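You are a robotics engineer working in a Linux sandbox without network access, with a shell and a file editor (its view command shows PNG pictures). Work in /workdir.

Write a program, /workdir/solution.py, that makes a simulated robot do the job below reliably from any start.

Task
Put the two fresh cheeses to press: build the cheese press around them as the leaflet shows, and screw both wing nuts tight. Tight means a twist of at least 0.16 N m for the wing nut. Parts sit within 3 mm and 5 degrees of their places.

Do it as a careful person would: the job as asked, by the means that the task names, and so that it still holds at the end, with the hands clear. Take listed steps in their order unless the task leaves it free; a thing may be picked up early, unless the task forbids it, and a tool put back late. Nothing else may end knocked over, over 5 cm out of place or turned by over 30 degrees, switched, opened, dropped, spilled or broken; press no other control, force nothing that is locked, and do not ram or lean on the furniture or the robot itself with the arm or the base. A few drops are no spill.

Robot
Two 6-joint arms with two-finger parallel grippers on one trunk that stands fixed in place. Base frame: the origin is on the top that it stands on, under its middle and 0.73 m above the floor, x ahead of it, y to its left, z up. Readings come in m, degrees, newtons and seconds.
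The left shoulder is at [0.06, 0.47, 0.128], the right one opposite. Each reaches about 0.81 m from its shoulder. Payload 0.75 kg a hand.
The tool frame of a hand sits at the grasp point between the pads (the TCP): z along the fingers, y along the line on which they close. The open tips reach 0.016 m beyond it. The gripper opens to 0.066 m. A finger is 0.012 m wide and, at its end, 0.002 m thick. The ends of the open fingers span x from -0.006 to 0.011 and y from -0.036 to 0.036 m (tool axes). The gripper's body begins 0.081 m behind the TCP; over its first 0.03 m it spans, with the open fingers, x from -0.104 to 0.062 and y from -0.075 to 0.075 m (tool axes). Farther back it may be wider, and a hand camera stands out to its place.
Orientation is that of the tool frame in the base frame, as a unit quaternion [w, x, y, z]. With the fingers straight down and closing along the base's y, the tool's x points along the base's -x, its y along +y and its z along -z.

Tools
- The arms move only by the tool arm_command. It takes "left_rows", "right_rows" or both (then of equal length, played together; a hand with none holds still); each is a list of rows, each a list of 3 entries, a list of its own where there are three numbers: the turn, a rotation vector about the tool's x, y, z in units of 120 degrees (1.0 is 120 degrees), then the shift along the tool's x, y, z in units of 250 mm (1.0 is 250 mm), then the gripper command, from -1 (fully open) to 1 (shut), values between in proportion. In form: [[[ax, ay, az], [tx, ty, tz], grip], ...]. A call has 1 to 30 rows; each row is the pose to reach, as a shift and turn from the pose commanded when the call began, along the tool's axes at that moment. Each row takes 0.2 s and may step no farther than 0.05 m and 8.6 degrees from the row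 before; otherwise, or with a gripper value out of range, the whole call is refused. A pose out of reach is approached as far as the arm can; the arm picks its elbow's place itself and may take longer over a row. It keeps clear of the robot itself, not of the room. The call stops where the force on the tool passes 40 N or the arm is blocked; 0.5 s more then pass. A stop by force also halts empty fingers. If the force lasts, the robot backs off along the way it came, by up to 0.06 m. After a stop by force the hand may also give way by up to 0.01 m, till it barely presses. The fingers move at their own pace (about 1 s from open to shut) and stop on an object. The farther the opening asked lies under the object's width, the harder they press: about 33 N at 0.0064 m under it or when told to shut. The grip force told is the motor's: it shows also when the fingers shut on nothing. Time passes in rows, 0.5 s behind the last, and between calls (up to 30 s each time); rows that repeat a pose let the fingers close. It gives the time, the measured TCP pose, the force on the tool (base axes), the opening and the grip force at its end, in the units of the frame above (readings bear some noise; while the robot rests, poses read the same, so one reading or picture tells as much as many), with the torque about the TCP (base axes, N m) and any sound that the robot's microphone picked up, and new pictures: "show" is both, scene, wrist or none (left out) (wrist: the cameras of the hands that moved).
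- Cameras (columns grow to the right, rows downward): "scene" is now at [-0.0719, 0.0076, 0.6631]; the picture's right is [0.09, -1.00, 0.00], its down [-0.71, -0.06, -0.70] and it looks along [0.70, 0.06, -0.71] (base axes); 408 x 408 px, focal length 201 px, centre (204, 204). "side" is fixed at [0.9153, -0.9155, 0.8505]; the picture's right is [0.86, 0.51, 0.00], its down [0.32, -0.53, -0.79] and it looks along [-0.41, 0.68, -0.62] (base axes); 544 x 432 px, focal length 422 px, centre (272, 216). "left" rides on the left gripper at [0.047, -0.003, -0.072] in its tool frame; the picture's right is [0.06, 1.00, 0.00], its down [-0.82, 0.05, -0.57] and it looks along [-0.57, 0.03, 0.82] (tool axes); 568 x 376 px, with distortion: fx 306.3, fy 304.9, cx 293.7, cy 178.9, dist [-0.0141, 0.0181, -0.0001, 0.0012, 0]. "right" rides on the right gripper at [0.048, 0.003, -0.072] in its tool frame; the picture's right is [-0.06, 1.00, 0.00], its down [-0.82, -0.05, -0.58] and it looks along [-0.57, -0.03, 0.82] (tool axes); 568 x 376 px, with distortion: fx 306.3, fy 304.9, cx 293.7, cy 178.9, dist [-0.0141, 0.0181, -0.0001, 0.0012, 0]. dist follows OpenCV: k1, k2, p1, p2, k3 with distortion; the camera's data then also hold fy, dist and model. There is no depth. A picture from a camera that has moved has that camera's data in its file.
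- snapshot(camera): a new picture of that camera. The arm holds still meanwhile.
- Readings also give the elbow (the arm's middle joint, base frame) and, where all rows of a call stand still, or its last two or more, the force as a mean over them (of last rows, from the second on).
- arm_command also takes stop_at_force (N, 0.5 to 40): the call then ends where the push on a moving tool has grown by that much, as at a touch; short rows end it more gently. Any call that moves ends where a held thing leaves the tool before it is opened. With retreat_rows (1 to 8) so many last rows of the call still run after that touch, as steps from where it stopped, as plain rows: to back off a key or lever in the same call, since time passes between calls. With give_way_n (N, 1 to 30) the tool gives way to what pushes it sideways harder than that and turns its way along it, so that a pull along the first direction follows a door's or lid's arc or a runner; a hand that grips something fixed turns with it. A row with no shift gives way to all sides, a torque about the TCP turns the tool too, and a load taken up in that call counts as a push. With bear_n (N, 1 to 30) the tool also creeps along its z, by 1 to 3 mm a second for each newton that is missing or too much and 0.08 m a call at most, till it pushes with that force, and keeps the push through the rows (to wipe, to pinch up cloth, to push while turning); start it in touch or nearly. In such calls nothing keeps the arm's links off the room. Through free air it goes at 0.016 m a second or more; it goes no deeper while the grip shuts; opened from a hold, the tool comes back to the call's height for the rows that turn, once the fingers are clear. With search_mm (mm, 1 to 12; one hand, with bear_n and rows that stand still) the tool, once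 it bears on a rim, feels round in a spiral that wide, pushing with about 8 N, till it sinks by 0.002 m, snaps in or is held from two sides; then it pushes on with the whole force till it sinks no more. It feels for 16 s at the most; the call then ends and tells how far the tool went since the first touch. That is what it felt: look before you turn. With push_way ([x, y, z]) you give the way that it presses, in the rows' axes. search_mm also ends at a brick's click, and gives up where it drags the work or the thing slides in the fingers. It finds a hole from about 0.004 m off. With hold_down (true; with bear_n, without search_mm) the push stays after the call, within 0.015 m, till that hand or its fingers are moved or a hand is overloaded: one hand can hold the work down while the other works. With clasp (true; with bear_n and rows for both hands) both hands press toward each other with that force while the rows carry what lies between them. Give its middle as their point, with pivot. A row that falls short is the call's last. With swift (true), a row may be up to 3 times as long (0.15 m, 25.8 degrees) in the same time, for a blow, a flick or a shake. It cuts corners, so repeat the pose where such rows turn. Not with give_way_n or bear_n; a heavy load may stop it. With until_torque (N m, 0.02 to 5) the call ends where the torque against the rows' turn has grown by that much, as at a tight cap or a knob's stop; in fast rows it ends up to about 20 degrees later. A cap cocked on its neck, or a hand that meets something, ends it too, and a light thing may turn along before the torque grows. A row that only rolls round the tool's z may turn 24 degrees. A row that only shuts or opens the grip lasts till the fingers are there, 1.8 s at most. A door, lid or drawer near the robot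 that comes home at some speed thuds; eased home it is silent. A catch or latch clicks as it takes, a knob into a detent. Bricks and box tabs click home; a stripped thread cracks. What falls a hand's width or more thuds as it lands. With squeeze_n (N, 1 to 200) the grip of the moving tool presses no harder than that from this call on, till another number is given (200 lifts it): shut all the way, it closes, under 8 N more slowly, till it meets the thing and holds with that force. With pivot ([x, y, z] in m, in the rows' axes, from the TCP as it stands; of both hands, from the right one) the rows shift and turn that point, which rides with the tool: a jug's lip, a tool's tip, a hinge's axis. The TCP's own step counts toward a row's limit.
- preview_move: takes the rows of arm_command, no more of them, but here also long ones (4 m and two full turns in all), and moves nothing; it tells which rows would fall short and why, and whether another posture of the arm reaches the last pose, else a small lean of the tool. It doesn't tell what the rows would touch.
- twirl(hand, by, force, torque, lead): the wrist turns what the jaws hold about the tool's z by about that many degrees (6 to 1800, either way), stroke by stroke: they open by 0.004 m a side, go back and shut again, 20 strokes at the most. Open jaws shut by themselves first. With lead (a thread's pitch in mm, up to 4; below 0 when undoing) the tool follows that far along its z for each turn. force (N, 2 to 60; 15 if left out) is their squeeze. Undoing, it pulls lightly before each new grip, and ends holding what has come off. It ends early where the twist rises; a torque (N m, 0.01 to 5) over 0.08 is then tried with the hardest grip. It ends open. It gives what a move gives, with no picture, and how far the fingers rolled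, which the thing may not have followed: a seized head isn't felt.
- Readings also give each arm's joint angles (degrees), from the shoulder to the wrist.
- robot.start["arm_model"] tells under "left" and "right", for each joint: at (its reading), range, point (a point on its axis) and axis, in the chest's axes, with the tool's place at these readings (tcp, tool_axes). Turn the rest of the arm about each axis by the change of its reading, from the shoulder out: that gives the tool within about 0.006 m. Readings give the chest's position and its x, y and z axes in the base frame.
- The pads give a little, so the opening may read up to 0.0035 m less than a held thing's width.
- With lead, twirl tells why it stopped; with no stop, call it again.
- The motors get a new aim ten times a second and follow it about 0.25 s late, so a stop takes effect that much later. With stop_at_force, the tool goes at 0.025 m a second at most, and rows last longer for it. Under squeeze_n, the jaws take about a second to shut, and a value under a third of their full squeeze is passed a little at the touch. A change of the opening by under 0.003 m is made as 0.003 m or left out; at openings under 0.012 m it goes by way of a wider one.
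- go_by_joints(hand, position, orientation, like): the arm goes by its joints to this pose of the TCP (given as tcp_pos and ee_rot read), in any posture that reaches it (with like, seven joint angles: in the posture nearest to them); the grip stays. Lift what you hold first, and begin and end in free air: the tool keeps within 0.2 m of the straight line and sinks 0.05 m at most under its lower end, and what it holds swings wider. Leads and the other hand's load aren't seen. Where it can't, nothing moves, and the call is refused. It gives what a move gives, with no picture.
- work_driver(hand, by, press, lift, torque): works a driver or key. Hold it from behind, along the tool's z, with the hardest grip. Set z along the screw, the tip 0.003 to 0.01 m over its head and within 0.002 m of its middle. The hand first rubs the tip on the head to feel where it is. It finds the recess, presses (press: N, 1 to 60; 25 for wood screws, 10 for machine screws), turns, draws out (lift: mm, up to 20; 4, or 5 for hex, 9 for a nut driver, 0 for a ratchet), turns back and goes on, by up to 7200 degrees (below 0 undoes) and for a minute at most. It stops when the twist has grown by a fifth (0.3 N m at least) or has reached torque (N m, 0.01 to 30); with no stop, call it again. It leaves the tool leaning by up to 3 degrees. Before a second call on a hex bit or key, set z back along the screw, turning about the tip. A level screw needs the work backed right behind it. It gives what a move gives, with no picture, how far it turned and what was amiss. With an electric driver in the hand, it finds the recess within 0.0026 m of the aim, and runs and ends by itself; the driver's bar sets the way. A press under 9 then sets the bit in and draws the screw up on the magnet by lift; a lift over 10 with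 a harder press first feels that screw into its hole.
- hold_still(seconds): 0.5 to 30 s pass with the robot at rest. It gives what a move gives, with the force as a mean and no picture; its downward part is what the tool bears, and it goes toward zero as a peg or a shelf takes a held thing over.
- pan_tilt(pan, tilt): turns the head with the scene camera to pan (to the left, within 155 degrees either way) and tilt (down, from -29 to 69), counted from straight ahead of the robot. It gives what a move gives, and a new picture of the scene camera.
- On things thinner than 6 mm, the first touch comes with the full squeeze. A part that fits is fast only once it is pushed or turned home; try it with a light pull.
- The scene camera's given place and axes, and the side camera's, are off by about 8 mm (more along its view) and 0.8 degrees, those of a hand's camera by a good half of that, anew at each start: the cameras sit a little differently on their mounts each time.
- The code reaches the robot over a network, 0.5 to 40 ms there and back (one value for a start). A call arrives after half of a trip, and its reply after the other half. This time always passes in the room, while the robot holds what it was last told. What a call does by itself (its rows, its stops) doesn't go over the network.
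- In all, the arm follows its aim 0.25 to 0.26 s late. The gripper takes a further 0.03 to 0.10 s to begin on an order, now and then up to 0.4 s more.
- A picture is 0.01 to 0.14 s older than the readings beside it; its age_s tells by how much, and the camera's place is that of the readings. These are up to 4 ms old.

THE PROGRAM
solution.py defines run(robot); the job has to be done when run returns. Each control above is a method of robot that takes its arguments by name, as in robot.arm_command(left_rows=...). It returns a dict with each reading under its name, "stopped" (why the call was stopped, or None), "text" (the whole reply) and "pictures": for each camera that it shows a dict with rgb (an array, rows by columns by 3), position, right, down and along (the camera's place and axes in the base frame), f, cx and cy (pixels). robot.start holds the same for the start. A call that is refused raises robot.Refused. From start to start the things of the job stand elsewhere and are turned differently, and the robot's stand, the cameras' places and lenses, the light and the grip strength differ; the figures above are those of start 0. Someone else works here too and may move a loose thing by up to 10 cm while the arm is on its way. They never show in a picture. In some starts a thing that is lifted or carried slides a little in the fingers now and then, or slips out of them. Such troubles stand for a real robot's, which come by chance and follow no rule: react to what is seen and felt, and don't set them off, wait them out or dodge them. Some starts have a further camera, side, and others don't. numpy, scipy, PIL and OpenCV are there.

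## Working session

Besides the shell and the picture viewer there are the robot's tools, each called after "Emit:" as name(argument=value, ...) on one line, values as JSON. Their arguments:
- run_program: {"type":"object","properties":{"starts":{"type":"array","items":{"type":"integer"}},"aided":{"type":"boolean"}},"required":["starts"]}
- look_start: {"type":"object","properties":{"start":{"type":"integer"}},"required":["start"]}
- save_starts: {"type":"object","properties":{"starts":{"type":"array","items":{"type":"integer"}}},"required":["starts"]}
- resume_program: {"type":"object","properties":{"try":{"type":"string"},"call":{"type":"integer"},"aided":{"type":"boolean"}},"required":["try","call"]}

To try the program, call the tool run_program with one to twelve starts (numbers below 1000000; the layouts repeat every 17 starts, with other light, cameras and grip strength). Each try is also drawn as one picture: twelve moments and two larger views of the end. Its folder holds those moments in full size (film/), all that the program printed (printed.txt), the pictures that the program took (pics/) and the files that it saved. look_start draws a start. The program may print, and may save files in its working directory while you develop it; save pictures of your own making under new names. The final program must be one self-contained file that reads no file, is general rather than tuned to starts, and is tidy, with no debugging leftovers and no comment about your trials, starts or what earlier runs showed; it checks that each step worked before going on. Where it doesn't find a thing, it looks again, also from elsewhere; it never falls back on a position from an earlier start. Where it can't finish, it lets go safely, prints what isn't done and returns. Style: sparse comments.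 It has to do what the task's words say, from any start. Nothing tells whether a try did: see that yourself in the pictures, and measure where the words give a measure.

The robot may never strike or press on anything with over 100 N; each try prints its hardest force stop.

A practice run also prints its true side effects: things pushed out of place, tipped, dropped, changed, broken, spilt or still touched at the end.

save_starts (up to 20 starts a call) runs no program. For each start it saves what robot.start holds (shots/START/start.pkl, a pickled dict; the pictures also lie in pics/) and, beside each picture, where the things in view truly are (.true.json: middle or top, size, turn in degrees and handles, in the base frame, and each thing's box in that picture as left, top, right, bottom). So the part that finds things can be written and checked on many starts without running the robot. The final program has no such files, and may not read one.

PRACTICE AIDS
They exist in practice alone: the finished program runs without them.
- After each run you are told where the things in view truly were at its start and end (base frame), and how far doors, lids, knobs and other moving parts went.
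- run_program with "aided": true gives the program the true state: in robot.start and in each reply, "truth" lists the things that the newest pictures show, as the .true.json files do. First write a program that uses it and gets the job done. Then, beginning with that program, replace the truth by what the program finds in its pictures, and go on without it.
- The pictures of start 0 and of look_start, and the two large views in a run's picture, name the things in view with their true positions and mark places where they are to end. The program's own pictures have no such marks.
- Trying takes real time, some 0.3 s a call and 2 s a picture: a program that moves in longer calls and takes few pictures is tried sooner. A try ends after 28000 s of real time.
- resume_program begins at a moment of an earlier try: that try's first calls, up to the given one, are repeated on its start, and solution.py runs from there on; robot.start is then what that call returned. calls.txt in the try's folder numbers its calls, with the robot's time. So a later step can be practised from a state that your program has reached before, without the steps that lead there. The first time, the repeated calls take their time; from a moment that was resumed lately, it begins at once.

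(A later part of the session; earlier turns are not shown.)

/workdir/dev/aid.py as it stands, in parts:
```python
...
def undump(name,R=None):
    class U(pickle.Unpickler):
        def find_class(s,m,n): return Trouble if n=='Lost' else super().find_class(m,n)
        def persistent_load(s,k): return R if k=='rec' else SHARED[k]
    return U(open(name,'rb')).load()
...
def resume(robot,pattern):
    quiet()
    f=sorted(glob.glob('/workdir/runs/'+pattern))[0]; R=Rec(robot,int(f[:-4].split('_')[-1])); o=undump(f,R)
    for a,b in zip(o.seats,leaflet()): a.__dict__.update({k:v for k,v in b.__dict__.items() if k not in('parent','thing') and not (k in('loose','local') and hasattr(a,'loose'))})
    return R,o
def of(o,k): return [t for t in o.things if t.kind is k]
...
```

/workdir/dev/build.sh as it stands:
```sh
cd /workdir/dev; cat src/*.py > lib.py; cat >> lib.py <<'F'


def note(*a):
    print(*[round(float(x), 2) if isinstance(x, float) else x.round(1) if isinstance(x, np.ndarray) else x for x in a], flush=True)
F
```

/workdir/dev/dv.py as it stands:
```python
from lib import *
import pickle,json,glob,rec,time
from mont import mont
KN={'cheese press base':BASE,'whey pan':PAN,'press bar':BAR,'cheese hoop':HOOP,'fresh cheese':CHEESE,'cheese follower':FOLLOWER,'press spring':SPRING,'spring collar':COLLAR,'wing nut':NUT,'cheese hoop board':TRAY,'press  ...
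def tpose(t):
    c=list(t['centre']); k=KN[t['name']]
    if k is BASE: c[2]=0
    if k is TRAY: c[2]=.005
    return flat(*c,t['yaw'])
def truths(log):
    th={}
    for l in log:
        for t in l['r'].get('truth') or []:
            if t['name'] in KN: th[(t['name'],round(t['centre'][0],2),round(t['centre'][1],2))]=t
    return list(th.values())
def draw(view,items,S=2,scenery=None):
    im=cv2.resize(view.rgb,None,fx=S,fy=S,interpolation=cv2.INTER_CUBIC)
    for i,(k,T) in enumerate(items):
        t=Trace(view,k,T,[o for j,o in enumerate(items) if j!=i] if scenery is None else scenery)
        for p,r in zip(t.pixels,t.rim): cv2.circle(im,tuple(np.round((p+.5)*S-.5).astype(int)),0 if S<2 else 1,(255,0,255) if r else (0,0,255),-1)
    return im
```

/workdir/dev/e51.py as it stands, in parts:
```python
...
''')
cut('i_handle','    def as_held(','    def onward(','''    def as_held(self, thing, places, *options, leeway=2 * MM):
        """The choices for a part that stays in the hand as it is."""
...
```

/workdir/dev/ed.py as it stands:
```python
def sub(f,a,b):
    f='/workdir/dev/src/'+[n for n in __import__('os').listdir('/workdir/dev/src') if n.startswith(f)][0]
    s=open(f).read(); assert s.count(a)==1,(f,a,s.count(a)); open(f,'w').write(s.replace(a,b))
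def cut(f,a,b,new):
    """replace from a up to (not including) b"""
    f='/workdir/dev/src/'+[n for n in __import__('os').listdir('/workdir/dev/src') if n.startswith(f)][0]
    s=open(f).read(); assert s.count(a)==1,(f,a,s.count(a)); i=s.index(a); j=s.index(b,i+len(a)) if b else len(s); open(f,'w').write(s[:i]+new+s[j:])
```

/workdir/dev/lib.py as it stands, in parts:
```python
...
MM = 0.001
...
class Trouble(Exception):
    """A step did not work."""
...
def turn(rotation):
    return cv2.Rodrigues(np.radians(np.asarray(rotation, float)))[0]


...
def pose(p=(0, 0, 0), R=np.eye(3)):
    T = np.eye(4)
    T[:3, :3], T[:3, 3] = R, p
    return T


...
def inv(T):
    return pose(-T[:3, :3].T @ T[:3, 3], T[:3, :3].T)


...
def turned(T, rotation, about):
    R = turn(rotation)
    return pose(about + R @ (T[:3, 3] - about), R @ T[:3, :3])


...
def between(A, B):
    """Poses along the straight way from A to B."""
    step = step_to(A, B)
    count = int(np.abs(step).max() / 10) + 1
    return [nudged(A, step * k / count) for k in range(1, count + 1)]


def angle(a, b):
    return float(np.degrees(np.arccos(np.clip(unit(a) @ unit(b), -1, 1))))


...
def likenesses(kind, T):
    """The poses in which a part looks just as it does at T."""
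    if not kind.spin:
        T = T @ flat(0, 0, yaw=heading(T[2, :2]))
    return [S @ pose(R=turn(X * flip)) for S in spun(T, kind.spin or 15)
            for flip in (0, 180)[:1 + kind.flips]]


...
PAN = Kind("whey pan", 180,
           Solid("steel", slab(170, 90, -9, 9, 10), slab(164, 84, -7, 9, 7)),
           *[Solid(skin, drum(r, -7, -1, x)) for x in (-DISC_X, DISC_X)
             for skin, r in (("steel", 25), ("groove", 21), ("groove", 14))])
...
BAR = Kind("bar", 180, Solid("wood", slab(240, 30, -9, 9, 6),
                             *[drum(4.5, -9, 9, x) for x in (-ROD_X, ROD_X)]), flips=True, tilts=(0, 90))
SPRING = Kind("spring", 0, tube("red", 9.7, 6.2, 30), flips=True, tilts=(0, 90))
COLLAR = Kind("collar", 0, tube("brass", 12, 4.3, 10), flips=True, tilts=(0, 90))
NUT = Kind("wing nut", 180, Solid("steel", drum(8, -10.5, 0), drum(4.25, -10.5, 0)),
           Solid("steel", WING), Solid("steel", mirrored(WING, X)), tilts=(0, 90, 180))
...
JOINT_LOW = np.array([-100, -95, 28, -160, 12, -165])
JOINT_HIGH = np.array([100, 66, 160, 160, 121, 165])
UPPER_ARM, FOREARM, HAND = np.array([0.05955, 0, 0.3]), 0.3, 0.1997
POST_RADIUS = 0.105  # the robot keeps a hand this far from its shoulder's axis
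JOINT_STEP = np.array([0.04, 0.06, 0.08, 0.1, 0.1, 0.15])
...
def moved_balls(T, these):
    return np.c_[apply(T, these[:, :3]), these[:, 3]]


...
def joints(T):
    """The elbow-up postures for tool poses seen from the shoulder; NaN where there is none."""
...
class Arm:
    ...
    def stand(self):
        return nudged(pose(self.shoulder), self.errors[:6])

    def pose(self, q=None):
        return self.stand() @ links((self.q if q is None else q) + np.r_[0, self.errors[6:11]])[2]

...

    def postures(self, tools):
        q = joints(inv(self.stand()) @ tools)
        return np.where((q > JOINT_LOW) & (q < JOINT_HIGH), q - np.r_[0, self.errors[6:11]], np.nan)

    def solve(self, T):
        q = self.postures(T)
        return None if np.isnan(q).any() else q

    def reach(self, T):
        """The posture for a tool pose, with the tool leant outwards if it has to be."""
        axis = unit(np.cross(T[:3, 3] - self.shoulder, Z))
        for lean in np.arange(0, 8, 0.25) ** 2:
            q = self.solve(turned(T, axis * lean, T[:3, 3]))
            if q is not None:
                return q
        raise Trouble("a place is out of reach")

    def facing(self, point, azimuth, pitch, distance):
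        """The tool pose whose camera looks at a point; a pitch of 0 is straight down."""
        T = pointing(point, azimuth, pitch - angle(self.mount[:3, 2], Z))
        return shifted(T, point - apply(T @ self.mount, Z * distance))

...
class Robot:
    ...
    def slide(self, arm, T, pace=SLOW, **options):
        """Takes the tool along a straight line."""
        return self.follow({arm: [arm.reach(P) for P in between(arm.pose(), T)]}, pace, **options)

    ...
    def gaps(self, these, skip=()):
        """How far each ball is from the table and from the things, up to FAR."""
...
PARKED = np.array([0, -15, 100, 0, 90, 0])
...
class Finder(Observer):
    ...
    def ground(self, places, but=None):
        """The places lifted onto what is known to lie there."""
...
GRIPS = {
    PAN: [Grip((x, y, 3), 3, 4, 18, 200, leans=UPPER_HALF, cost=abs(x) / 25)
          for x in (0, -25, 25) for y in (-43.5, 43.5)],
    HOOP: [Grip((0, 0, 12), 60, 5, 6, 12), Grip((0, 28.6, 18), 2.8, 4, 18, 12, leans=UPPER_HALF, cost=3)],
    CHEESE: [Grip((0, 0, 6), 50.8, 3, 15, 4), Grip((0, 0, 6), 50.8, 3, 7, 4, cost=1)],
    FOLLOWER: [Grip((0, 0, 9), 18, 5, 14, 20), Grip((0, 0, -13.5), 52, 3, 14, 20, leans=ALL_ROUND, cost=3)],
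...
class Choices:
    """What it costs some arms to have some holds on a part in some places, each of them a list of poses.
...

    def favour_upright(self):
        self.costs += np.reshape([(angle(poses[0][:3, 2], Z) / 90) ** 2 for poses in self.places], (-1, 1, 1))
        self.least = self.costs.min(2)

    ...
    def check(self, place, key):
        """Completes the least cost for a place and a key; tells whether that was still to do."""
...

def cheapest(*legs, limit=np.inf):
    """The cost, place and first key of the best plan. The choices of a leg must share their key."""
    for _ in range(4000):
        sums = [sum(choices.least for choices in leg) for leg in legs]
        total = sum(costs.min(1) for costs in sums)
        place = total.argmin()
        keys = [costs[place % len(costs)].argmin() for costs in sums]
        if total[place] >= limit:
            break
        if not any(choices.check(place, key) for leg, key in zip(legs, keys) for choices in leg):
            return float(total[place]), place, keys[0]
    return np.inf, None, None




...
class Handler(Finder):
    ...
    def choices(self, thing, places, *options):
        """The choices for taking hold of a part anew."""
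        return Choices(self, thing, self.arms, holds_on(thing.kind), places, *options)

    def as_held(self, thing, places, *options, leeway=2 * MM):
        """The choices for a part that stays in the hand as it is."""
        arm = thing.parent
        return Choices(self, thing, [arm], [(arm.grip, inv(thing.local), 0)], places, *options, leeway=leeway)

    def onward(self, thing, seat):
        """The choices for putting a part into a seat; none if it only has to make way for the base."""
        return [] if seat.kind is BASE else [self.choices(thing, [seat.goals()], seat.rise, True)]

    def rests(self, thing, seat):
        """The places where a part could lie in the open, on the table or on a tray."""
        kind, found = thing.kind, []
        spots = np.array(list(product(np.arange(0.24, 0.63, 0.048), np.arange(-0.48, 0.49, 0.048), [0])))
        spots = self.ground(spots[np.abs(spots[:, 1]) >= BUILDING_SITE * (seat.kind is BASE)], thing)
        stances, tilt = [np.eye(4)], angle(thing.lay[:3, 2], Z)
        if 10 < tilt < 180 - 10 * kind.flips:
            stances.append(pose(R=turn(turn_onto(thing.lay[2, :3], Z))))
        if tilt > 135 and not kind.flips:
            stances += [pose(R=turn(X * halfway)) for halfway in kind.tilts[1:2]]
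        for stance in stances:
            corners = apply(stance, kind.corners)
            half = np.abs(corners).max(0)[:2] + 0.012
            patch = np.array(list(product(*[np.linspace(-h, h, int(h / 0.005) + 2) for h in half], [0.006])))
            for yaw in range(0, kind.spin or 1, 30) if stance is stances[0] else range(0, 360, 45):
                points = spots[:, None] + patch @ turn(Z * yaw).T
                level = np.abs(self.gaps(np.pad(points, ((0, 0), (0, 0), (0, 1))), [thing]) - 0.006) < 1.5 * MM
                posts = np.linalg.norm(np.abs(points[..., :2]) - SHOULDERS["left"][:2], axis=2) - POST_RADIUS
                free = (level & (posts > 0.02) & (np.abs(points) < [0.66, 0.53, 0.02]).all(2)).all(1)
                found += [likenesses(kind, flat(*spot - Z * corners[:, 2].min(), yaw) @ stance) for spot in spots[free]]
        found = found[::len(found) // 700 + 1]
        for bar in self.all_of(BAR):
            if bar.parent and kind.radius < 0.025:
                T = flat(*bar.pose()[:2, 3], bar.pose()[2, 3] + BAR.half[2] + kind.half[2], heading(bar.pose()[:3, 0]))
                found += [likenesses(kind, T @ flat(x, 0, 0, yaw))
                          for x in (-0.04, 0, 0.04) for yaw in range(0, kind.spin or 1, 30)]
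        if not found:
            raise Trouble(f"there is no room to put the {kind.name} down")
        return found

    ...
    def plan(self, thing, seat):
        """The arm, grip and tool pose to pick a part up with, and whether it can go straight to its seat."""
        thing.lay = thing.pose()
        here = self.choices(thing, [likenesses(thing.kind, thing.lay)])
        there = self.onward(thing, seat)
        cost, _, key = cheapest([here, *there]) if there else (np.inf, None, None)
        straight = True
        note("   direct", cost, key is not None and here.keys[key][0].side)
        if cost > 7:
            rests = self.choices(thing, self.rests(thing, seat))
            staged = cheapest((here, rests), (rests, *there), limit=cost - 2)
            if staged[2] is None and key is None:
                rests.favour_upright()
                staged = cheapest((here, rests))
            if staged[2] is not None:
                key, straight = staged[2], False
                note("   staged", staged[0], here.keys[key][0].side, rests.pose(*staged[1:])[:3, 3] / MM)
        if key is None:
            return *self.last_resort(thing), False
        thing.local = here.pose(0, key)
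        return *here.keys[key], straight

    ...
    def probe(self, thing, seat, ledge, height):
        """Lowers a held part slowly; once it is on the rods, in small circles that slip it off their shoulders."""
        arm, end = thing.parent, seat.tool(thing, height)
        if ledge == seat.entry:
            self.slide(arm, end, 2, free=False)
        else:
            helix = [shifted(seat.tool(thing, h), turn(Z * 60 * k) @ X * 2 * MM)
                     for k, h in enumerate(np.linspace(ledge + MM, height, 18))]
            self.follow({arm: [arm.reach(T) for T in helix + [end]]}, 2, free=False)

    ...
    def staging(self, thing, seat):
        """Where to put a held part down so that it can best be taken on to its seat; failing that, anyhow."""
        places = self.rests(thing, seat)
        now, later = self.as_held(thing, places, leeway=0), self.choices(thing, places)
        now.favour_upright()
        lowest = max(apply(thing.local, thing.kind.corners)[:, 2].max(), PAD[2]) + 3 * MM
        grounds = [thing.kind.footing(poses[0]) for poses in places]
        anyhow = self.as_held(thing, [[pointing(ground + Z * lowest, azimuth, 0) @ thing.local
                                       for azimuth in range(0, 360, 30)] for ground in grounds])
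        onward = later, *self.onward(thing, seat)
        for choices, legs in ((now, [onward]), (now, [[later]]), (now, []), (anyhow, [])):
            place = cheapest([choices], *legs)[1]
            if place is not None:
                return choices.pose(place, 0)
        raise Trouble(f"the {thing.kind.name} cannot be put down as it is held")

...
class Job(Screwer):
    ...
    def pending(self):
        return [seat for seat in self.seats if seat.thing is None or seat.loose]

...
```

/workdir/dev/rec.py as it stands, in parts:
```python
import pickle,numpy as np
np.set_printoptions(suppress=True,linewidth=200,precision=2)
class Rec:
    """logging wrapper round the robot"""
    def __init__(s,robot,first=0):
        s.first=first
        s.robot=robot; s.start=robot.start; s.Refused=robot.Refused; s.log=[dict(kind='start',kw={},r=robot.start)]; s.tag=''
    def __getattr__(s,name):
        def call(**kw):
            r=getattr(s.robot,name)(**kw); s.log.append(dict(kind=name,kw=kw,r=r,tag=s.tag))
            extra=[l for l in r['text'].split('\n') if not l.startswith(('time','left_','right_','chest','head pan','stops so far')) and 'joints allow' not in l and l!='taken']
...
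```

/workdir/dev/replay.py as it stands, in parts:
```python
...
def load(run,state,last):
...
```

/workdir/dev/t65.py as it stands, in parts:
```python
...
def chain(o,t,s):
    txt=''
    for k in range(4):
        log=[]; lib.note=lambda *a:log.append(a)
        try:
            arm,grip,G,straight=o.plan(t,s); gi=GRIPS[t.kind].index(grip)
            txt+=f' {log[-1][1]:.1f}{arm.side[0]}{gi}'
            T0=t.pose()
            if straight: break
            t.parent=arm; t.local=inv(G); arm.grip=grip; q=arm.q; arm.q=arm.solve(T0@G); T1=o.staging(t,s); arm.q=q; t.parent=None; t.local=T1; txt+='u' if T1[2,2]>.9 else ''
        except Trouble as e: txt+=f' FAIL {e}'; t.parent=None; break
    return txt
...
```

```bash
cd /workdir/dev; export OMP_NUM_THREADS=1 OPENBLAS_NUM_THREADS=1; ls ../runs/059_start169/state_14* ../runs/059_start159/state_14* | xargs -n1 basename | tr '\n' ' '; cat > t92.py <<'F'
from aid import *
import sys,lib
for pat in sys.argv[1:]:
    o=undump(glob.glob('/workdir/runs/'+pat)[0]); s=o.pending()[0]
    t=[t for t in of(o,s.kind) if t.parent is None][0]
    print(pat,(t.pose()[:3,3]/MM).round(1),'tilt',angle(t.pose()[:3,2],Z),'axis',t.pose()[:3,2].round(2),'x',t.pose()[:3,0].round(2),'seat',(s.pose()[:3,3]/MM).round(), 'whim',np.abs(o.whim).max())
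    o.whim=np.zeros((3,3))
    t.lay=t.pose()
    here=o.choices(t,[likenesses(t.kind,t.lay)]); there=o.onward(t,s)[0]
    print(' here finite',np.isfinite(here.least[0]).sum(),'there',np.isfinite(there.least[0]).sum(),'both',np.isfinite(here.least[0]+there.least[0]).sum())
    tot=here.least[0]+there.least[0]
    for k in np.argsort(tot)[:6]:
        arm,grip,G=here.keys[k]; a,b=here.least[0,k],there.least[0,k]
        while here.check(0,k): pass
        while there.check(0,k): pass
        print('   ',arm.side,GRIPS[t.kind].index(grip),G[:3,2].round(2),round(a,1),round(b,1),'->',here.least[0,k].round(1),there.least[0,k].round(1))
    arm,grip,G,straight=o.plan(t,s); print(' plan',arm.side,GRIPS[t.kind].index(grip),G[:3,2].round(2),straight)
    if straight: continue
    T0=t.pose(); t.parent=arm; t.local=inv(G); arm.grip=grip; arm.q=arm.solve(T0@G)
    old=lib.cheapest
    def ch(*a,**k):
        r=old(*a,**k); print('   cheapest',len(a),r); return r
    lib.cheapest=ch; T1=o.staging(t,s); lib.cheapest=old
    print(' staging',(T1[:3,3]/MM).round(1),T1[:3,2].round(2),T1[:3,0].round(2))
F
python t92.py "059*169/state_14_724.pkl" "059*169/state_14_740.pkl" "059*169/state_14_755.pkl" "059*159/state_14_557.pkl"
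```

```text
state_14_557.pkl state_14_574.pkl state_14_587.pkl state_14_603.pkl state_14_621.pkl state_14_639.pkl state_14_656.pkl state_14_672.pkl state_14_687.pkl state_14_705.pkl state_14_726.pkl state_14_741.pkl state_14_757.pkl state_14_772.pkl state_14_788.pkl state_14_805.pkl state_14_821.pkl state_14_838.pkl state_14_855.pkl state_14_868.pkl state_14_884.pkl state_14_901.pkl state_14_1006.pkl state_14_1021.pkl state_14_1037.pkl state_14_1054.pkl state_14_1071.pkl state_14_1087.pkl state_14_724.pkl state_14_740.pkl state_14_755.pkl state_14_770.pkl state_14_786.pkl state_14_802.pkl state_14_818.pkl state_14_834.pkl state_14_849.pkl state_14_865.pkl state_14_880.pkl state_14_896.pkl state_14_912.pkl state_14_928.pkl state_14_944.pkl state_14_961.pkl state_14_976.pkl state_14_991.pkl 059*169/state_14_724.pkl [ 277.9 -432.2    8.5] tilt 121.88699839113315 axis [ 0.85 -0.   -0.53] x [-0. -1. -0.] seat [395. -67. 169.] whim 0.0
 here finite 63 there 275 both 0
    left 0 [-0.   -0.77  0.64] inf inf -> inf inf
    left 0 [-0.21 -0.75  0.63] inf inf -> inf inf
    left 0 [ 0.21 -0.75  0.63] inf inf -> inf inf
    left 0 [-0.41 -0.7   0.59] inf inf -> inf inf
    left 0 [ 0.41 -0.7   0.59] inf inf -> inf inf
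    left 0 [-0.   -0.87  0.5 ] inf inf -> inf inf
   direct inf False
   staged 3.92 right [ 480.  -240.    16.9]
 plan right 0 [0.   0.87 0.5 ] False
   cheapest 2 (inf, None, None)
   cheapest 2 (4.966216564178467, np.int64(574), np.int64(0))
 staging [ 528.  -432.     7.2] [ 0.85 -0.   -0.53] [-0. -1. -0.]
059*169/state_14_740.pkl [ 431.8 -191.7   17.6] tilt 121.74272465216589 axis [ 0.6   0.6  -0.53] x [ 0.7  -0.71 -0.01] seat [395. -67. 169.] whim 0.0
 here finite 50 there 275 both 0
    left 0 [-0.   -0.77  0.64] inf inf -> inf inf
    left 0 [-0.21 -0.75  0.63] inf inf -> inf inf
    left 0 [ 0.21 -0.75  0.63] inf inf -> inf inf
    left 0 [-0.41 -0.7   0.59] inf inf -> inf inf
    left 0 [ 0.41 -0.7   0.59] inf inf -> inf inf
    left 0 [-0.   -0.87  0.5 ] inf inf -> inf inf
   direct inf False
   staged 4.16 right [ 480.  -240.    16.9]
 plan right 0 [0.   0.87 0.5 ] False
   cheapest 2 (inf, None, None)
   cheapest 2 (5.031735420227051, np.int64(396), np.int64(0))
 staging [ 480.  -192.    16.8] [-0.85  0.01 -0.53] [ 0.01  1.   -0.01]
059*169/state_14_755.pkl [ 278.4 -432.5    8.6] tilt 122.05892589176254 axis [ 0.85 -0.   -0.53] x [-0. -1.  0.] seat [395. -67. 169.] whim 0.0
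 here finite 63 there 275 both 0
    left 0 [-0.   -0.77  0.64] inf inf -> inf inf
    left 0 [-0.21 -0.75  0.63] inf inf -> inf inf
    left 0 [ 0.21 -0.75  0.63] inf inf -> inf inf
    left 0 [-0.41 -0.7   0.59] inf inf -> inf inf
    left 0 [ 0.41 -0.7   0.59] inf inf -> inf inf
    left 0 [-0.   -0.87  0.5 ] inf inf -> inf inf
   direct inf False
   staged 3.95 right [ 480.  -240.    16.9]
 plan right 0 [0.   0.87 0.5 ] False
   cheapest 2 (inf, None, None)
   cheapest 2 (4.97291374206543, np.int64(574), np.int64(0))
 staging [ 528.  -432.     7.2] [ 0.85  0.   -0.53] [ 0. -1.  0.]
059*159/state_14_557.pkl [ 291.9 -482.9    7. ] tilt 117.1683029854722 axis [ 0.59 -0.66 -0.46] x [0.76 0.65 0.04] seat [391. -77. 169.] whim 0.0
 here finite 65 there 275 both 0
    left 0 [-0.   -0.77  0.64] inf inf -> inf inf
    left 0 [-0.21 -0.75  0.63] inf inf -> inf inf
    left 0 [ 0.21 -0.75  0.63] inf inf -> inf inf
    left 0 [-0.41 -0.7   0.59] inf inf -> inf inf
    left 0 [ 0.41 -0.7   0.59] inf inf -> inf inf
    left 0 [-0.   -0.87  0.5 ] inf inf -> inf inf
   direct inf False
   staged 5.16 right [ 432.  -336.    16.9]
 plan right 2 [-0.   -0.87  0.5 ] False
   cheapest 2 (inf, None, None)
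   cheapest 2 (4.238711357116699, np.int64(619), np.int64(0))
 staging [ 240.  -384.     7.1] [-0.65 -0.6  -0.46] [ 0.66 -0.75  0.04]
```

```bash
cd /workdir/dev; export OMP_NUM_THREADS=1 OPENBLAS_NUM_THREADS=1; cat > t93.py <<'F'
from aid import *
import sys,lib
N=[0]
oc=Choices.check
def ck(s,p,k):
    r=oc(s,p,k); N[0]+=r; return r
Choices.check=ck
for pat in sys.argv[1:]:
    o=undump(glob.glob('/workdir/runs/'+pat)[0]); s=o.pending()[0]
    t=[t for t in of(o,s.kind) if t.parent is None][0]; t.lay=t.pose(); o.whim=np.zeros((3,3))
    here=o.choices(t,[likenesses(t.kind,t.lay)]); there=o.onward(t,s)[0]
    P=o.rests(t,s); rests=o.choices(t,P); N[0]=0
    c,p,k=cheapest((here,rests),(rests,there)); k2=(rests.least[p]+there.least[0]).argmin()
    print(len(P),'checks',N[0],c,p,k,k2,'rest',(P[p][0][:3,3]/MM).round(),P[p][0][:3,2].round(2))
    for kk in (k,k2): arm,grip,G=here.keys[kk]; print('  ',arm.side,GRIPS[t.kind].index(grip),G[:3,2].round(2),here.least[0,kk],rests.least[p,kk],there.least[0,kk])
    arm,grip,G=here.keys[k]; T0=here.pose(0,k); t.parent=arm; t.local=inv(G); arm.grip=grip; arm.q=arm.solve(T0@G)
    P2=o.rests(t,s); print(len(P2),np.allclose(P2[p][0],P[p][0]) if len(P2)==len(P) else None)
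    now,later=o.as_held(t,P2,leeway=0),o.choices(t,P2); there=o.onward(t,s)[0]; now.favour_upright(); N[0]=0
    print(cheapest([now],(later,there)),N[0])
    while now.check(p,0): pass
    while later.check(p,k2): pass
    while there.check(0,k2): pass
    print(now.least[p],later.least[p,k2],there.least[0,k2])
F
python t93.py "059*169/state_14_724.pkl"  "059*159/state_14_557.pkl"
```

```text
Traceback (most recent call last):
  File "/workdir/dev/t93.py", line 14, in <module>
    print(len(P),'checks',N[0],c,p,k,k2,'rest',(P[p][0][:3,3]/MM).round(),P[p][0][:3,2].round(2))
                                                ~^^^
TypeError: list indices must be integers or slices, not NoneType
```

```bash
cd /workdir/runs; awk '/^== 0 press/{f=1} /^== 1 /{f=0} f' 059_start159/notes.txt | grep -v candidate | cut -c1-150 | head -50; echo; for f in 05*_start*/notes.txt; do awk -v f=$f '/^== /{k=$3} /set down/{if(k=="wing"||k=="press")print substr(f,1,12),k,$0}' $f; done | cut -c1-130 | grep -v "059_start1[56]9 wing" | head -70
```

```text
== 0 press base call 2
   took 429s cpu 77s
== 0 press base call 20
   inspect 0.84 1
   rod left 0.22
   rod right 1.81
   rod right 1.81
   rod left 0.22
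   goal [390.  40.   0.] 90.0
   inspect 0.42 1
lib.py", line 1624, in inspect call 23
   RECOVER a wing nut is not where it should be
   verify 0.96 0.78 [ 473.2 -113.4    7.9]
== 0 press base call 34
   inspect 0.83 1
   rod left 0.31
   rod right 3.01
   rod right 3.01
   rod left 0.31
   goal [390.  40.   0.] 90.0
   inspect 0.52 1
   direct inf False
   staged 4.58 right [ 288. -480.    8.]
   approach 0.62 [-0.  -0.1  0.1  0.1  0.1 -0. ]
   approach 0.56 [-0.1 -0.   0.1  0.5  0.4  0.1]
   width 39.9
   hold 0.52 1
   picked [-0.5 -0.5 -0.2 -3.5  6.7 -1.9]
   hold 0.53 1
      shifted wing nut [56.3 57.4 83.2] [-0.4 -1.1  0.4 20.8 17.5 -3.1]
   set down 0.65 [ 288. -480.    8.] [ 3.4 -3.   0.1 21.2 17.1 -3.3]
   took 80s cpu 8s
== 0 press base call 54
   inspect 0.85 1
   rod left 0.36
   rod right 2.73
   rod right 2.73
   rod left 0.36
   goal [390.  20.   0.] 90.0
   approach 0.81 [ 0. -0.  0.  0. -0. -0.]
   approach 0.82 [ 0. -0.  0.  0. -0. -0.]
   approach 0.80 [ 0.  0. -0. -0.  0. -0.]
   approach 0.89 [-0.   0.  -0.1  0.   0.   0. ]
   widths [0.0076, 0.0076]
   hanging 0.89 [-2.1 -0.2 27.6  0.   0.   0.5] [-1.5  1.2 26.7  0.6 -0.2  0.1]
      base [88.4 54.4 79.2 44.4]
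   base [ 1.5 -0.3  0.1 -0.  -0.1 -0.8]
   took 74s cpu 5s

051_start141 wing    set down 0.63 [ 432.  -432.    17.9] [ 0.  -0.2  0.6 -0.4 -1.4 -0.2]
051_start141 wing    set down 0.66 [ 240.  -384.    10.5] [-1.2  0.6  0.4  0.2  0.3 -0.4]
051_start146 wing    set down 0.65 [432. 480.   8.] [-1.7 -0.1 -0.4  2.8  3.2 -0.4]
051_start147 wing    set down 0.73 [ 432.  -432.    18.1] [-0.4  0.5  0.   0.7  2.2 -0.1]
051_start147 wing    set down 0.77 [ 432.  -432.    20.3] [-0.3 -1.5  0.2  0.9 -0.5  0. ]
051_start148 press    set down 0.54 [ 240.  -336.     8.2] [-2.4  0.2 -1.4  0.9 -4.1 -0.7]
051_start149 wing    set down 0.51 [395.9  17.8 120.1] [-0.6 -0.6 -0.  -4.9  2.2 -0.6]
051_start150 wing    set down 0.71 [ 384. -432.    9.] [2.1 0.8 0.3 2.9 3.7 2. ]
051_start151 wing    set down 0.62 [ 240.  -384.    10.5] [ 0.1 -1.1  0.   0.3 -0.1 -0.8]
052_start143 wing    set down 0.57 [ 432.  -336.    18.2] [ 1.1 -0.2 -0.   1.6 -4.7  0.2]
052_start143 wing    set down 0.75 [403.3  71.1 120.2] [ 0.8 -0.5  0.4  0.4 -0.1 -1. ]
052_start143 wing    set down 0.67 [ 384.  -480.     9.5] [ 2.2 -0.3  0.2 -3.1  2.4  1.1]
053_start150 wing    set down 0.71 [288.  480.   13.1] [ -6.    4.1  -5.9 -29.9 -11.9   0.3]
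054_start152 wing    set down 0.66 [ 240.  -480.    14.6] [ 1.1 -0.5 -0.  -0.   0.   0. ]
054_start152 wing    set down 0.55 [ 240.  -384.    10.6] [ 0.6  0.4  0.  -0.   0.1 -0.1]
054_start152 wing    set down 0.64 [ 288.  -480.    10.5] [ 0.9  0.4  0.1  0.8 -0.1  0.5]
054_start152 wing    set down 0.64 [ 288.  -480.    10.7] [ 0.2 -0.5  0.  -0.5  0.8 -0.4]
054_start152 wing    set down 0.62 [ 288.  -480.    10.5] [ 0.5  0.4 -0.   0.2  0.7 -2.2]
054_start152 wing    set down 0.64 [ 336.  -432.    10.6] [-0.2  1.1  0.  -0.3 -0.3  0.5]
054_start152 wing    set down 0.64 [ 240.  -432.    10.6] [ 0.  -0.3  0.1 -1.   0.3 -0.9]
054_start152 wing    set down 0.62 [ 288.  -480.    10.7] [-1.2  0.9 -0.  -0.   0.1 -0.2]
054_start152 wing    set down 0.67 [ 336.  -480.    10.6] [-0.5 -0.2 -0.  -1.2  0.6  0. ]
054_start152 wing    set down 0.66 [ 288.  -432.    10.6] [ 0.3 -0.4 -0.1  0.5 -0.1  0.5]
054_start152 wing    set down 0.73 [ 240.  -432.    10.7] [ 0.5  0.5 -0.2 -1.2 -0.9  0.1]
054_start152 wing    set down 0.63 [ 240.  -336.    10.8] [-0.4 -0.4 -0.3  1.1 -0.4  0.1]
054_start152 wing    set down 0.63 [ 240.  -432.    10.6] [ 1.1 -0.   0.1 -0.3  0.6  0. ]
054_start152 wing    set down 0.67 [ 240.  -480.    10.5] [-0.2 -0.1  0.2  0.3 -1.2 -0.2]
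054_start152 wing    set down 0.70 [ 240.  -432.    10.5] [-0.9 -0.   0.3  0.9 -1.1 -0.8]
054_start152 wing    set down 0.69 [ 240.  -432.    10.6] [-0.5  0.1 -0.3  0.3  0.  -1.3]
054_start152 wing    set down 0.76 [ 288.  -480.    10.7] [-0.3 -0.2 -0.2  0.6 -0.5  0.3]
054_start152 wing    set down 0.61 [ 240.  -336.    10.6] [ 0.8  0.3 -0.4  0.   2.   0.1]
054_start152 wing    set down 0.67 [ 288.  -336.    10.6] [-0.4 -0.2 -0.1  0.1 -0.2  0. ]
054_start152 wing    set down 0.57 [ 240.  -336.    10.5] [ 0.1 -0.1 -0.4 -0.9  0.4 -1.3]
057_start152 wing    set down 0.65 [ 384. -480.    8.] [ -2.1  -2.8   1.1  11.6 -10.9  -0.3]
057_start152 wing    set down 0.72 [ 336. -384.    8.] [ 0.9 -0.4  0.7 -0.5 -0.2  1.6]
059_start155 wing    set down 0.67 [359.2  20.1 120.5] [-0.1  2.  -0.2  0.8  0.2  0.3]
059_start157 wing    set down 0.63 [ 384.  -336.    17.5] [ 0.3  0.2 -0.5 -0.4  0.7 -0.2]
059_start159 press    set down 0.65 [ 288. -480.    8.] [ 3.4 -3.   0.1 21.2 17.1 -3.3]
059_start160 wing    set down 0.72 [400.   31.5 120.3] [-1.9 -0.6 -0.5 -0.2  0.8  1.9]
059_start160 wing    set down 0.74 [ 384.  -432.     9.5] [ 0.9 -0.3  0.9 -2.9  5.8 -0.3]
059_start161 wing    set down 0.71 [ 480.  -336.    20.3] [ 0.8 -0.   0.3  0.8  0.2  1.1]
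059_start162 press    set down 0.63 [ 240.  -384.     8.2] [-0.2 -0.8  0.4 -0.2  1.9 -3.2]
059_start164 wing    set down 0.67 [ 432.  -432.    17.9] [-0.3 -0.1  0.9 -0.4  2.  -1. ]
059_start167 wing    set down 0.70 [ 384. -480.    9.] [ 1.6  0.8 -1.1  2.6  8.1  1.7]
```

View /workdir/runs/059_start158/film.png

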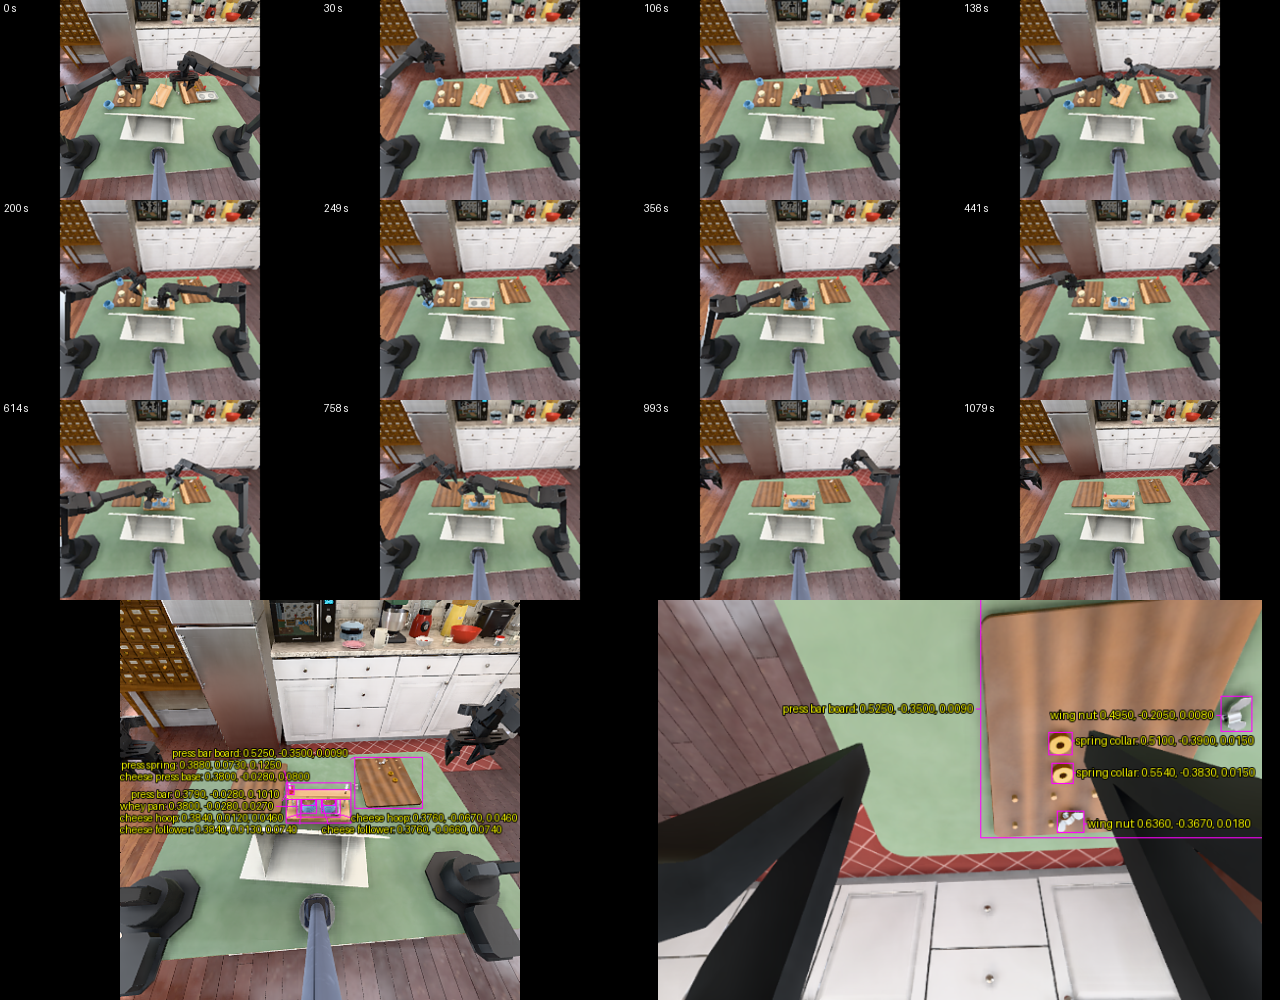

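```bash
cd /workdir/runs; for f in 04[6-9]_start*/notes.txt 051*/notes.txt 059*/notes.txt; do awk -v f=$f '/^== /{k=$3} /^   ! .*left the tool/{print substr(f,1,12),k,"row",$6,"| after:",p} {if($0!~/shifted|candidate/)p=$1" "$2}' $f; done | sort -k2,2 | cut -c1-100; cd ../dev; cat > t94.py <<'F'
from aid import *
o,t=undump(glob.glob('/workdir/runs/059*169/trouble_580.pkl')[0])
for a in o.arms: print(a.side,a.q.round(1),a.aim.round(1))
F
python t94.py; cat rec.py | head -40
```

```text
059_start161 cheese row 6 | after: picked [-0.4
059_start161 cheese row 7 | after: width 49.0
048_start145 collar row 7 | after: width 22.4
048_start145 collar row 7 | after: width 22.4
059_start161 collar row 7 | after: picked [-0.6
048_start142 follower row 6 | after: picked [
048_start142 follower row 7 | after: picked [
051_start150 follower row 7 | after: width 16.6
059_start169 follower row 8 | after: picked [-1.2
051_start148 hoop row 7 | after: width 59.0
051_start141 spring row 5 | after: picked [-0.4
059_start158 spring row 6 | after: width 18.6
059_start161 whey row 5 | after: width 2.1
048_start139 wing row 5 | after: look [-0.5
051_start141 wing row 5 | after: look [
051_start143 wing row 4 | after: hover [
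051_start150 wing row 22 | after: picked [
059_start169 wing row 6 | after: width 39.8
059_start169 wing row 7 | after: width 10.8
left [-26.1   2.8  95.5 -24.2  68.3  56.7] [-26.1   2.1  94.9 -24.3  68.3  56.5]
right [ 62.6  29.2  74.3 -26.8  20.4 163.4] [ 62.7  28.   73.6 -27.   20.5 163.6]
import pickle,numpy as np
np.set_printoptions(suppress=True,linewidth=200,precision=2)
class Rec:
    """logging wrapper round the robot"""
    def __init__(s,robot,first=0):
        s.first=first
        s.robot=robot; s.start=robot.start; s.Refused=robot.Refused; s.log=[dict(kind='start',kw={},r=robot.start)]; s.tag=''
    def __getattr__(s,name):
        def call(**kw):
            r=getattr(s.robot,name)(**kw); s.log.append(dict(kind=name,kw=kw,r=r,tag=s.tag))
            extra=[l for l in r['text'].split('\n') if not l.startswith(('time','left_','right_','chest','head pan','stops so far')) and 'joints allow' not in l and l!='taken']
            if extra or r['stopped']: print('   !',s.count(),r['stopped'],[e for e in extra if not r['stopped'] or r['stopped'] not in e])
            return r
        return call
    def count(s): return s.first+len(s.log)-1
    def save(s,**k): pickle.dump(dict(log=s.log,first=s.first,**k),open('log.pkl','wb'))
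```

```bash
cd /workdir/dev; python - <<'F'
import pickle,glob
s=pickle.load(open(sorted(glob.glob('/workdir/shots/*/start.pkl'))[0],'rb'))
for side in ('left','right'):
    m=s['arm_model'][side]
    print(side,[j['range'] for j in (m['joints'] if 'joints' in m else m)] if True else m)
F
grep -h "RECOVER" ../runs/05*/notes.txt ../runs/04[6-9]*/notes.txt | sed 's/stopped in row [0-9]* ([a-z]* hand)//' | sort | uniq -c | sort -rn | cut -c1-120; cat t88.py; grep -n -B8 -A3 "out of reach" ../runs/059_start161/notes.txt | cut -c1-130
```

```text
     28    RECOVER a wing nut lies where no hand can get at it
     18    RECOVER : the held thing left the tool; the commanded pose is now the measured one
     12    RECOVER a wing nut is not where it should be
      4    RECOVER the spring has moved
      4    RECOVER the collar cannot be put in as it is held
      4    RECOVER a follower is not where it should be
      2    RECOVER the spring is not in its seat
      2    RECOVER the bar does not go in
      2    RECOVER a place is out of reach
      2    RECOVER a cheese is not where it should be
      1    RECOVER the wing nut cannot be put in as it is held
      1    RECOVER the spring cannot be put in as it is held
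      1    RECOVER the follower is not in its seat
      1    RECOVER the cheese is not in its seat
      1    RECOVER the cheese has moved
      1    RECOVER the bar has moved
      1    RECOVER an arm has not arrived
      1    RECOVER a spring lies where no hand can get at it
      1    RECOVER a spring is not where it should be
      1    RECOVER a move was refused (row 8 steps farther than a row can; nothing moved)
      1    RECOVER a hoop is not where it should be
      1    RECOVER a collar is not where it should be
from t87 import *
import sys
lib.note=lambda *a:None
rng=np.random.default_rng(int(sys.argv[1]))
for run in sys.argv[2:]:
    f=sorted(glob.glob(f'/workdir/runs/{run}/state_13_*'))[0]; o=undump(f); o.whim=np.zeros((3,3))
    for a in o.arms: a.q=PARKED.astype(float); a.width=.066
    n=[t for t in of(o,NUT) if t.parent is None][0]; B=o.seats[0].frame(); out=[]
    for kind in (NUT,COLLAR,SPRING):
      n.kind=kind; k=0
      while k<12:
        p=apply(B,[rng.uniform(-.16,.16),rng.uniform(-.11,.11),0]); 
        keep=o.things; o.things=[t for t in keep if t.kind is not BAR]; g=o.ground(np.array([p*[1,1,0]]),n)[0]; o.things=keep
        T=kind.resting(g+Z*.3*MM,rng.choice(kind.tilts[:2]+(90,)),rng.uniform(0,360)); n.local=T
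        if o.gaps(moved_balls(T,kind.balls),[n]).min()<-0.1*MM: continue
        k+=1; t0=time.time()
        c=o.choices(n,[likenesses(kind,T)]); a=cheapest([c])[0]; b=0
        if not np.isfinite(a):
            c=Choices(o,n,o.arms,rough_holds(kind,T),[[T]],0.03); b=cheapest([c])[0]
            out.append(f'{kind.name[-3:]}{(apply(inv(B),T[:3,3])*1000).round().astype(int)}t{angle(T[:3,2],Z):.0f}:{b:.1f}({time.time()-t0:.0f}s)')
    print(run,*out,flush=True)
487-      shifted wing nut [67.  65.4 81.4] [ 0.9 -0.3  0.2 -2.3  9.5  3.1]
488-   inspect 0.60 1
489-   direct 13.08 right
490-   staged 8.23 right [ 432.  -192.    19.8]
491-   approach 0.51 [-0.3 -0.4  0.1 -0.2 -0.5 -0.9]
492-      shifted wing nut [64.5 63.8 75.4] [-0.4  0.1 -0.1  1.4 -7.4 -2.3]
493-   approach 0.58 [ -0.6  -0.4   0.1   3.  -11.   -3.8]
494-ev/lib.py", line 480, in reach call 661
495:   RECOVER a place is out of reach
496-== 14 wing nut call 666
497-   inspect 0.54 1
498-   direct 14.01 rightTraceback (most recent call last):
  File "<stdin>", line 5, in <module>
TypeError: string indices must be integers, not 'str'
```

```bash
cd /workdir/dev; python - <<'F'
import pickle,glob
s=pickle.load(open(sorted(glob.glob('/workdir/shots/*/start.pkl'))[0],'rb'))
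m=s['arm_model']['right']
for k,v in m.items(): print(k,v)
F
cat t87.py | head -20
```

```text
at [-39.51, 2.38, 0.0, 80.76, -0.15, 98.43, -39.22]
range [[-175.0, 175.0], [-104.0, 70.0], [0.0, 0.0], [2.0, 178.0], [-175.0, 175.0], [-105.0, 126.0], [-175.0, 175.0]]
point [[0.06, -0.47, -0.048], [0.06, -0.47, 0.0], [0.06, -0.47, 0.0], [0.1155, -0.5158, 0.2973], [0.2687, -0.6421, 0.3212], [0.3453, -0.7053, 0.3331], [0.3429, -0.7037, 0.2284]]
axis [[0.0, 0.0, 1.0], [0.6362, 0.7715, 0.0], [0.0, 0.0, 0.0], [0.6362, 0.7715, 0.0], [0.766, -0.6317, 0.1195], [0.6365, 0.7713, -0.0026], [-0.0228, 0.0155, -0.9996]]
slides [False, False, False, False, False, False, False]
tcp [0.3408, -0.7022, 0.1335]
tool_axes [[-0.9997, 0.006, 0.0221], [0.0063, 0.9999, 0.0154], [-0.022, 0.0155, -0.9996]]
from show import *
import lib
def rough_holds(kind, T):
    cloud = np.random.default_rng(0).uniform(-1, 1, (15000, 3)) * kind.half
    cloud, holds = cloud[kind.distance(cloud) < 0], []
    for solid, yaw, lean, twist, depth in product(kind.solids, range(0, 360, 15), range(-60, 61, 15), (0, -20, 20), (4, 1.5)):
        axes = T[:3, :3].T @ pointing(Z, yaw, lean)[:3, :3] @ turn(X * twist)
        x, y, z = ((cloud - solid.centre) @ axes).T / MM
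        pinched, passed = [y[(z < depth + margin) & (np.abs(x) < 5 + margin + (depth - z) / 3)] for margin in (-1, 2)]
        if len(pinched):
            middle, width = (pinched.max() + pinched.min()) / 2, np.ptp(pinched)
            slope = 2 * np.abs(passed - middle).max() - width
            if width + slope < 60:
                holds += Grip(solid.centre / MM + axes[:, 1] * middle, width, depth, slope + 6, GRIPS[kind][0].squeeze,
                              rotvec(axes), [180], cost=slope / 3 + abs(twist) / 15 + 3 / depth).holds
    return holds
def describe(c,key):
    arm,grip,G=c.keys[key]; tool=c.pose(0,key)@G
    return f'{arm.side} w{grip.width/MM:.0f} o{grip.opening/MM:.0f} d{(PAD-grip.contact)[2]/MM:.1f} lean{angle(tool[:3,2],-Z):.0f} twist{90-angle(tool[:3,1],Z):.0f} q{arm.reach(tool).round()} checks {c.checked.sum()}'
if __name__=='__main__':
```

```bash
cd /workdir/dev; export OMP_NUM_THREADS=1 OPENBLAS_NUM_THREADS=1; cp -r src src_old7; python - <<'F'
from ed import *
sub('d_','JOINT_HIGH = np.array([100, 66, 160, 160, 121, 165])\n','JOINT_HIGH = np.array([100, 66, 160, 160, 121, 165])\nJOINT_RESERVE = np.array([0, 1, 2, 12, 3, 7])  # beyond the limits that plans keep to\n')
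sub('d_','''    def postures(self, tools):
        q = joints(inv(self.stand()) @ tools)
        return np.where((q > JOINT_LOW) & (q < JOINT_HIGH), q - np.r_[0, self.errors[6:11]], np.nan)

    def solve(self, T):
        q = self.postures(T)
        return None if np.isnan(q).any() else q

    def reach(self, T):''','''    def postures(self, tools, reserve=0):
        q = joints(inv(self.stand()) @ tools)
        allowed = (q > JOINT_LOW - reserve) & (q < JOINT_HIGH + reserve)
        return np.where(allowed, q - np.r_[0, self.errors[6:11]], np.nan)

    def solve(self, T, reserve=0):
        q = self.postures(T, reserve)
        return None if np.isnan(q).any() else q

    def reach(self, T, reserve=0):''')
sub('d_','q = self.solve(turned(T, axis * lean, T[:3, 3]))','q = self.solve(turned(T, axis * lean, T[:3, 3]), reserve)')
sub('d_','''    def facing(self''','''    def along(self, tools):
        """The postures that take the tool from where it is through these poses."""
        path = [self.reach(T, JOINT_RESERVE) for T in tools]
        if np.abs(np.diff([self.q] + path, axis=0)).max() > 120:
            raise Trouble("a wrist has come to its limit")
        return path

    def facing(self''')
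sub('g_','[arm.reach(P) for P in between(arm.pose(), T)]','arm.along(between(arm.pose(), T))')
sub('i_handle','[arm.reach(T) for T in helix + [end]]','arm.along(helix + [end])')
sub('i_handle','if tilt > 135 and not kind.flips','if tilt > 100 and not kind.flips')
sub('i_grip','''    def favour_upright(self):
        self.costs += np.reshape([(angle(poses[0][:3, 2], Z) / 90) ** 2 for poses in self.places], (-1, 1, 1))
''','''    def favour_upright(self, weight):
        tilts = np.array([angle(poses[0][:3, 2], Z) for poses in self.places])
        self.costs += weight * (tilts[:, None, None] / 90) ** 2
''')
sub('i_handle','rests.favour_upright()','rests.favour_upright(3)')
sub('i_handle','''        now.favour_upright()
''','')
sub('i_handle','''        for choices, legs in ((now, [onward]), (now, [[later]]), (now, []), (anyhow, [])):
''','''        for choices, weight, legs in ((now, 1, [onward]), (now, 2, [[later]]), (now, 0, []), (anyhow, 0, [])):
            choices.favour_upright(weight)
''')
F
bash build.sh; cat > t95.py <<'F'
"""Monte Carlo of staging chains for loose small parts"""
from aid import *
import sys,lib
lib.note=lambda *a:None
def stance(kind,rng):
    if kind is NUT: return [(0,0),(90,0),(90,25),(90,-25),(122,0),(122,0),(180,0)][rng.integers(7)]
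    return (rng.choice(kind.tilts),0)
def chain(o,t,s):
    txt=''
    for k in range(5):
        log=[]; lib.note=lambda *a:log.append(a)
        try:
            arm,grip,G,straight=o.plan(t,s); gi=GRIPS[t.kind].index(grip) if grip in GRIPS[t.kind] else 'R'
            txt+=f' t{angle(t.pose()[:3,2],Z):.0f}:{log[-1][1]:.0f}{arm.side[0]}{gi}'; T0=t.pose()
            if straight: return txt,k+1
            t.parent=arm; t.local=inv(G); arm.grip=grip; q=arm.q; arm.q=arm.reach(T0@G)
            try: T1=o.staging(t,s)
            finally: arm.q=q; t.parent=None; t.local=T0
            t.local=T1
        except Trouble as e: return txt+f' FAIL {e}',9
    return txt+' LOOP',9
if __name__=='__main__':
  rng=np.random.default_rng(int(sys.argv[1])); si=int(sys.argv[2]); N=int(sys.argv[3])
  for run in sys.argv[4:]:
    f=sorted(glob.glob(f'/workdir/runs/{run}/state_{si}_*'))[0]; o=undump(f); o.whim=np.zeros((3,3)); s=o.pending()[0]
    for a in o.arms: a.q=PARKED.astype(float); a.width=.066
    t=[t for t in of(o,s.kind) if t.parent is None][0]; k=0; ns=[]
    while k<N:
        side=-1 if s.kind in (NUT,COLLAR,SPRING,BAR,PAN) else 1
        p=np.array([rng.uniform(.27,.69),side*rng.uniform(-.2,.52),0]); g=o.ground(np.array([p]),t)[0]
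        tilt,roll=stance(t.kind,rng); R=turn(Z*rng.uniform(0,360))@turn(X*tilt)@turn(Z*roll)
        T=pose(g+Z*.2*MM-Z*(t.kind.corners@R[2]).min(),R); t.local=T
        if o.gaps(moved_balls(T,t.kind.balls),[t]).min()<-0.1*MM or g[2]>.03: continue
        k+=1; t0=time.time(); txt,n=chain(o,t,s); ns.append(n)
        if n>=3: print(run,(T[:3,3]*1000).round(),tilt,roll,txt,'%.0fs'%(time.time()-t0),flush=True)
    print(run,ns,flush=True)
F
python t92.py "059*169/state_14_724.pkl" "059*159/state_14_557.pkl" | grep -v "left 0"; (timeout 500 python t95.py 1 14 8 059_start169 059_start159 059_start155 > a.txt & timeout 500 python t95.py 2 13 8 059_start162 059_start163 059_start164 > b.txt; wait); cat a.txt b.txt
```

```text
059*169/state_14_724.pkl [ 277.9 -432.2    8.5] tilt 121.88699839113315 axis [ 0.85 -0.   -0.53] x [-0. -1. -0.] seat [395. -67. 169.] whim 0.0
 here finite 63 there 275 both 0
   direct inf False
   staged 4.3 right [ 288. -432.    8.]
 plan right 0 [0.   0.87 0.5 ] False
   cheapest 2 (4.439987659454346, np.int64(545), np.int64(0))
 staging [ 288. -432.    8.] [0. 1. 0.] [ 1. -0.  0.]
059*159/state_14_557.pkl [ 291.9 -482.9    7. ] tilt 117.1683029854722 axis [ 0.59 -0.66 -0.46] x [0.76 0.65 0.04] seat [391. -77. 169.] whim 0.0
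 here finite 65 there 275 both 0
   direct inf False
   staged 5.27 right [ 288. -384.    8.]
 plan right 4 [ 0. -1. -0.] False
   cheapest 2 (3.5935540199279785, np.int64(443), np.int64(0))
 staging [ 288. -384.    8.] [ 0. -1.  0.] [1. 0. 0.]
059_start169 [1, 1, 1, 1, 2, 1, 1, 2]
059_start159 [607.  62.   7.] 122 0  t122:12l2 t122:5l0 t90:2l0 15s
059_start159 [385. 195.  11.] 180 0  t180:0lR t170:8l2 t90:2l0 15s
059_start159 [ 572. -402.   11.] 180 0  t180:0rR t170:7r2 t90:2r0 13s
059_start159 [2, 1, 2, 2, 3, 2, 3, 3]
059_start155 [518. 182.  19.] 180 0  t180:0lR t170:7l1 t90:3l0 14s
059_start155 [3, 2, 2, 2, 2, 2, 2, 2]
059_start162 [ 658. -139.   17.] 122 0  t122:0rR t122:5r0 t90:2r0 13s
059_start162 [2, 2, 2, 3, 1, 2, 2, 1]
059_start163 [621. -77.  10.] 90 -25  FAIL a wing nut lies where no hand can get at it 28s
059_start163 [ 459. -152.    7.] 122 0  t122:0rR t122:5r0 t90:2r0 21s
059_start163 [2, 9, 2, 2, 3, 2, 2, 2]
059_start164 [2, 1, 2, 1, 2, 2, 2, 2]
```

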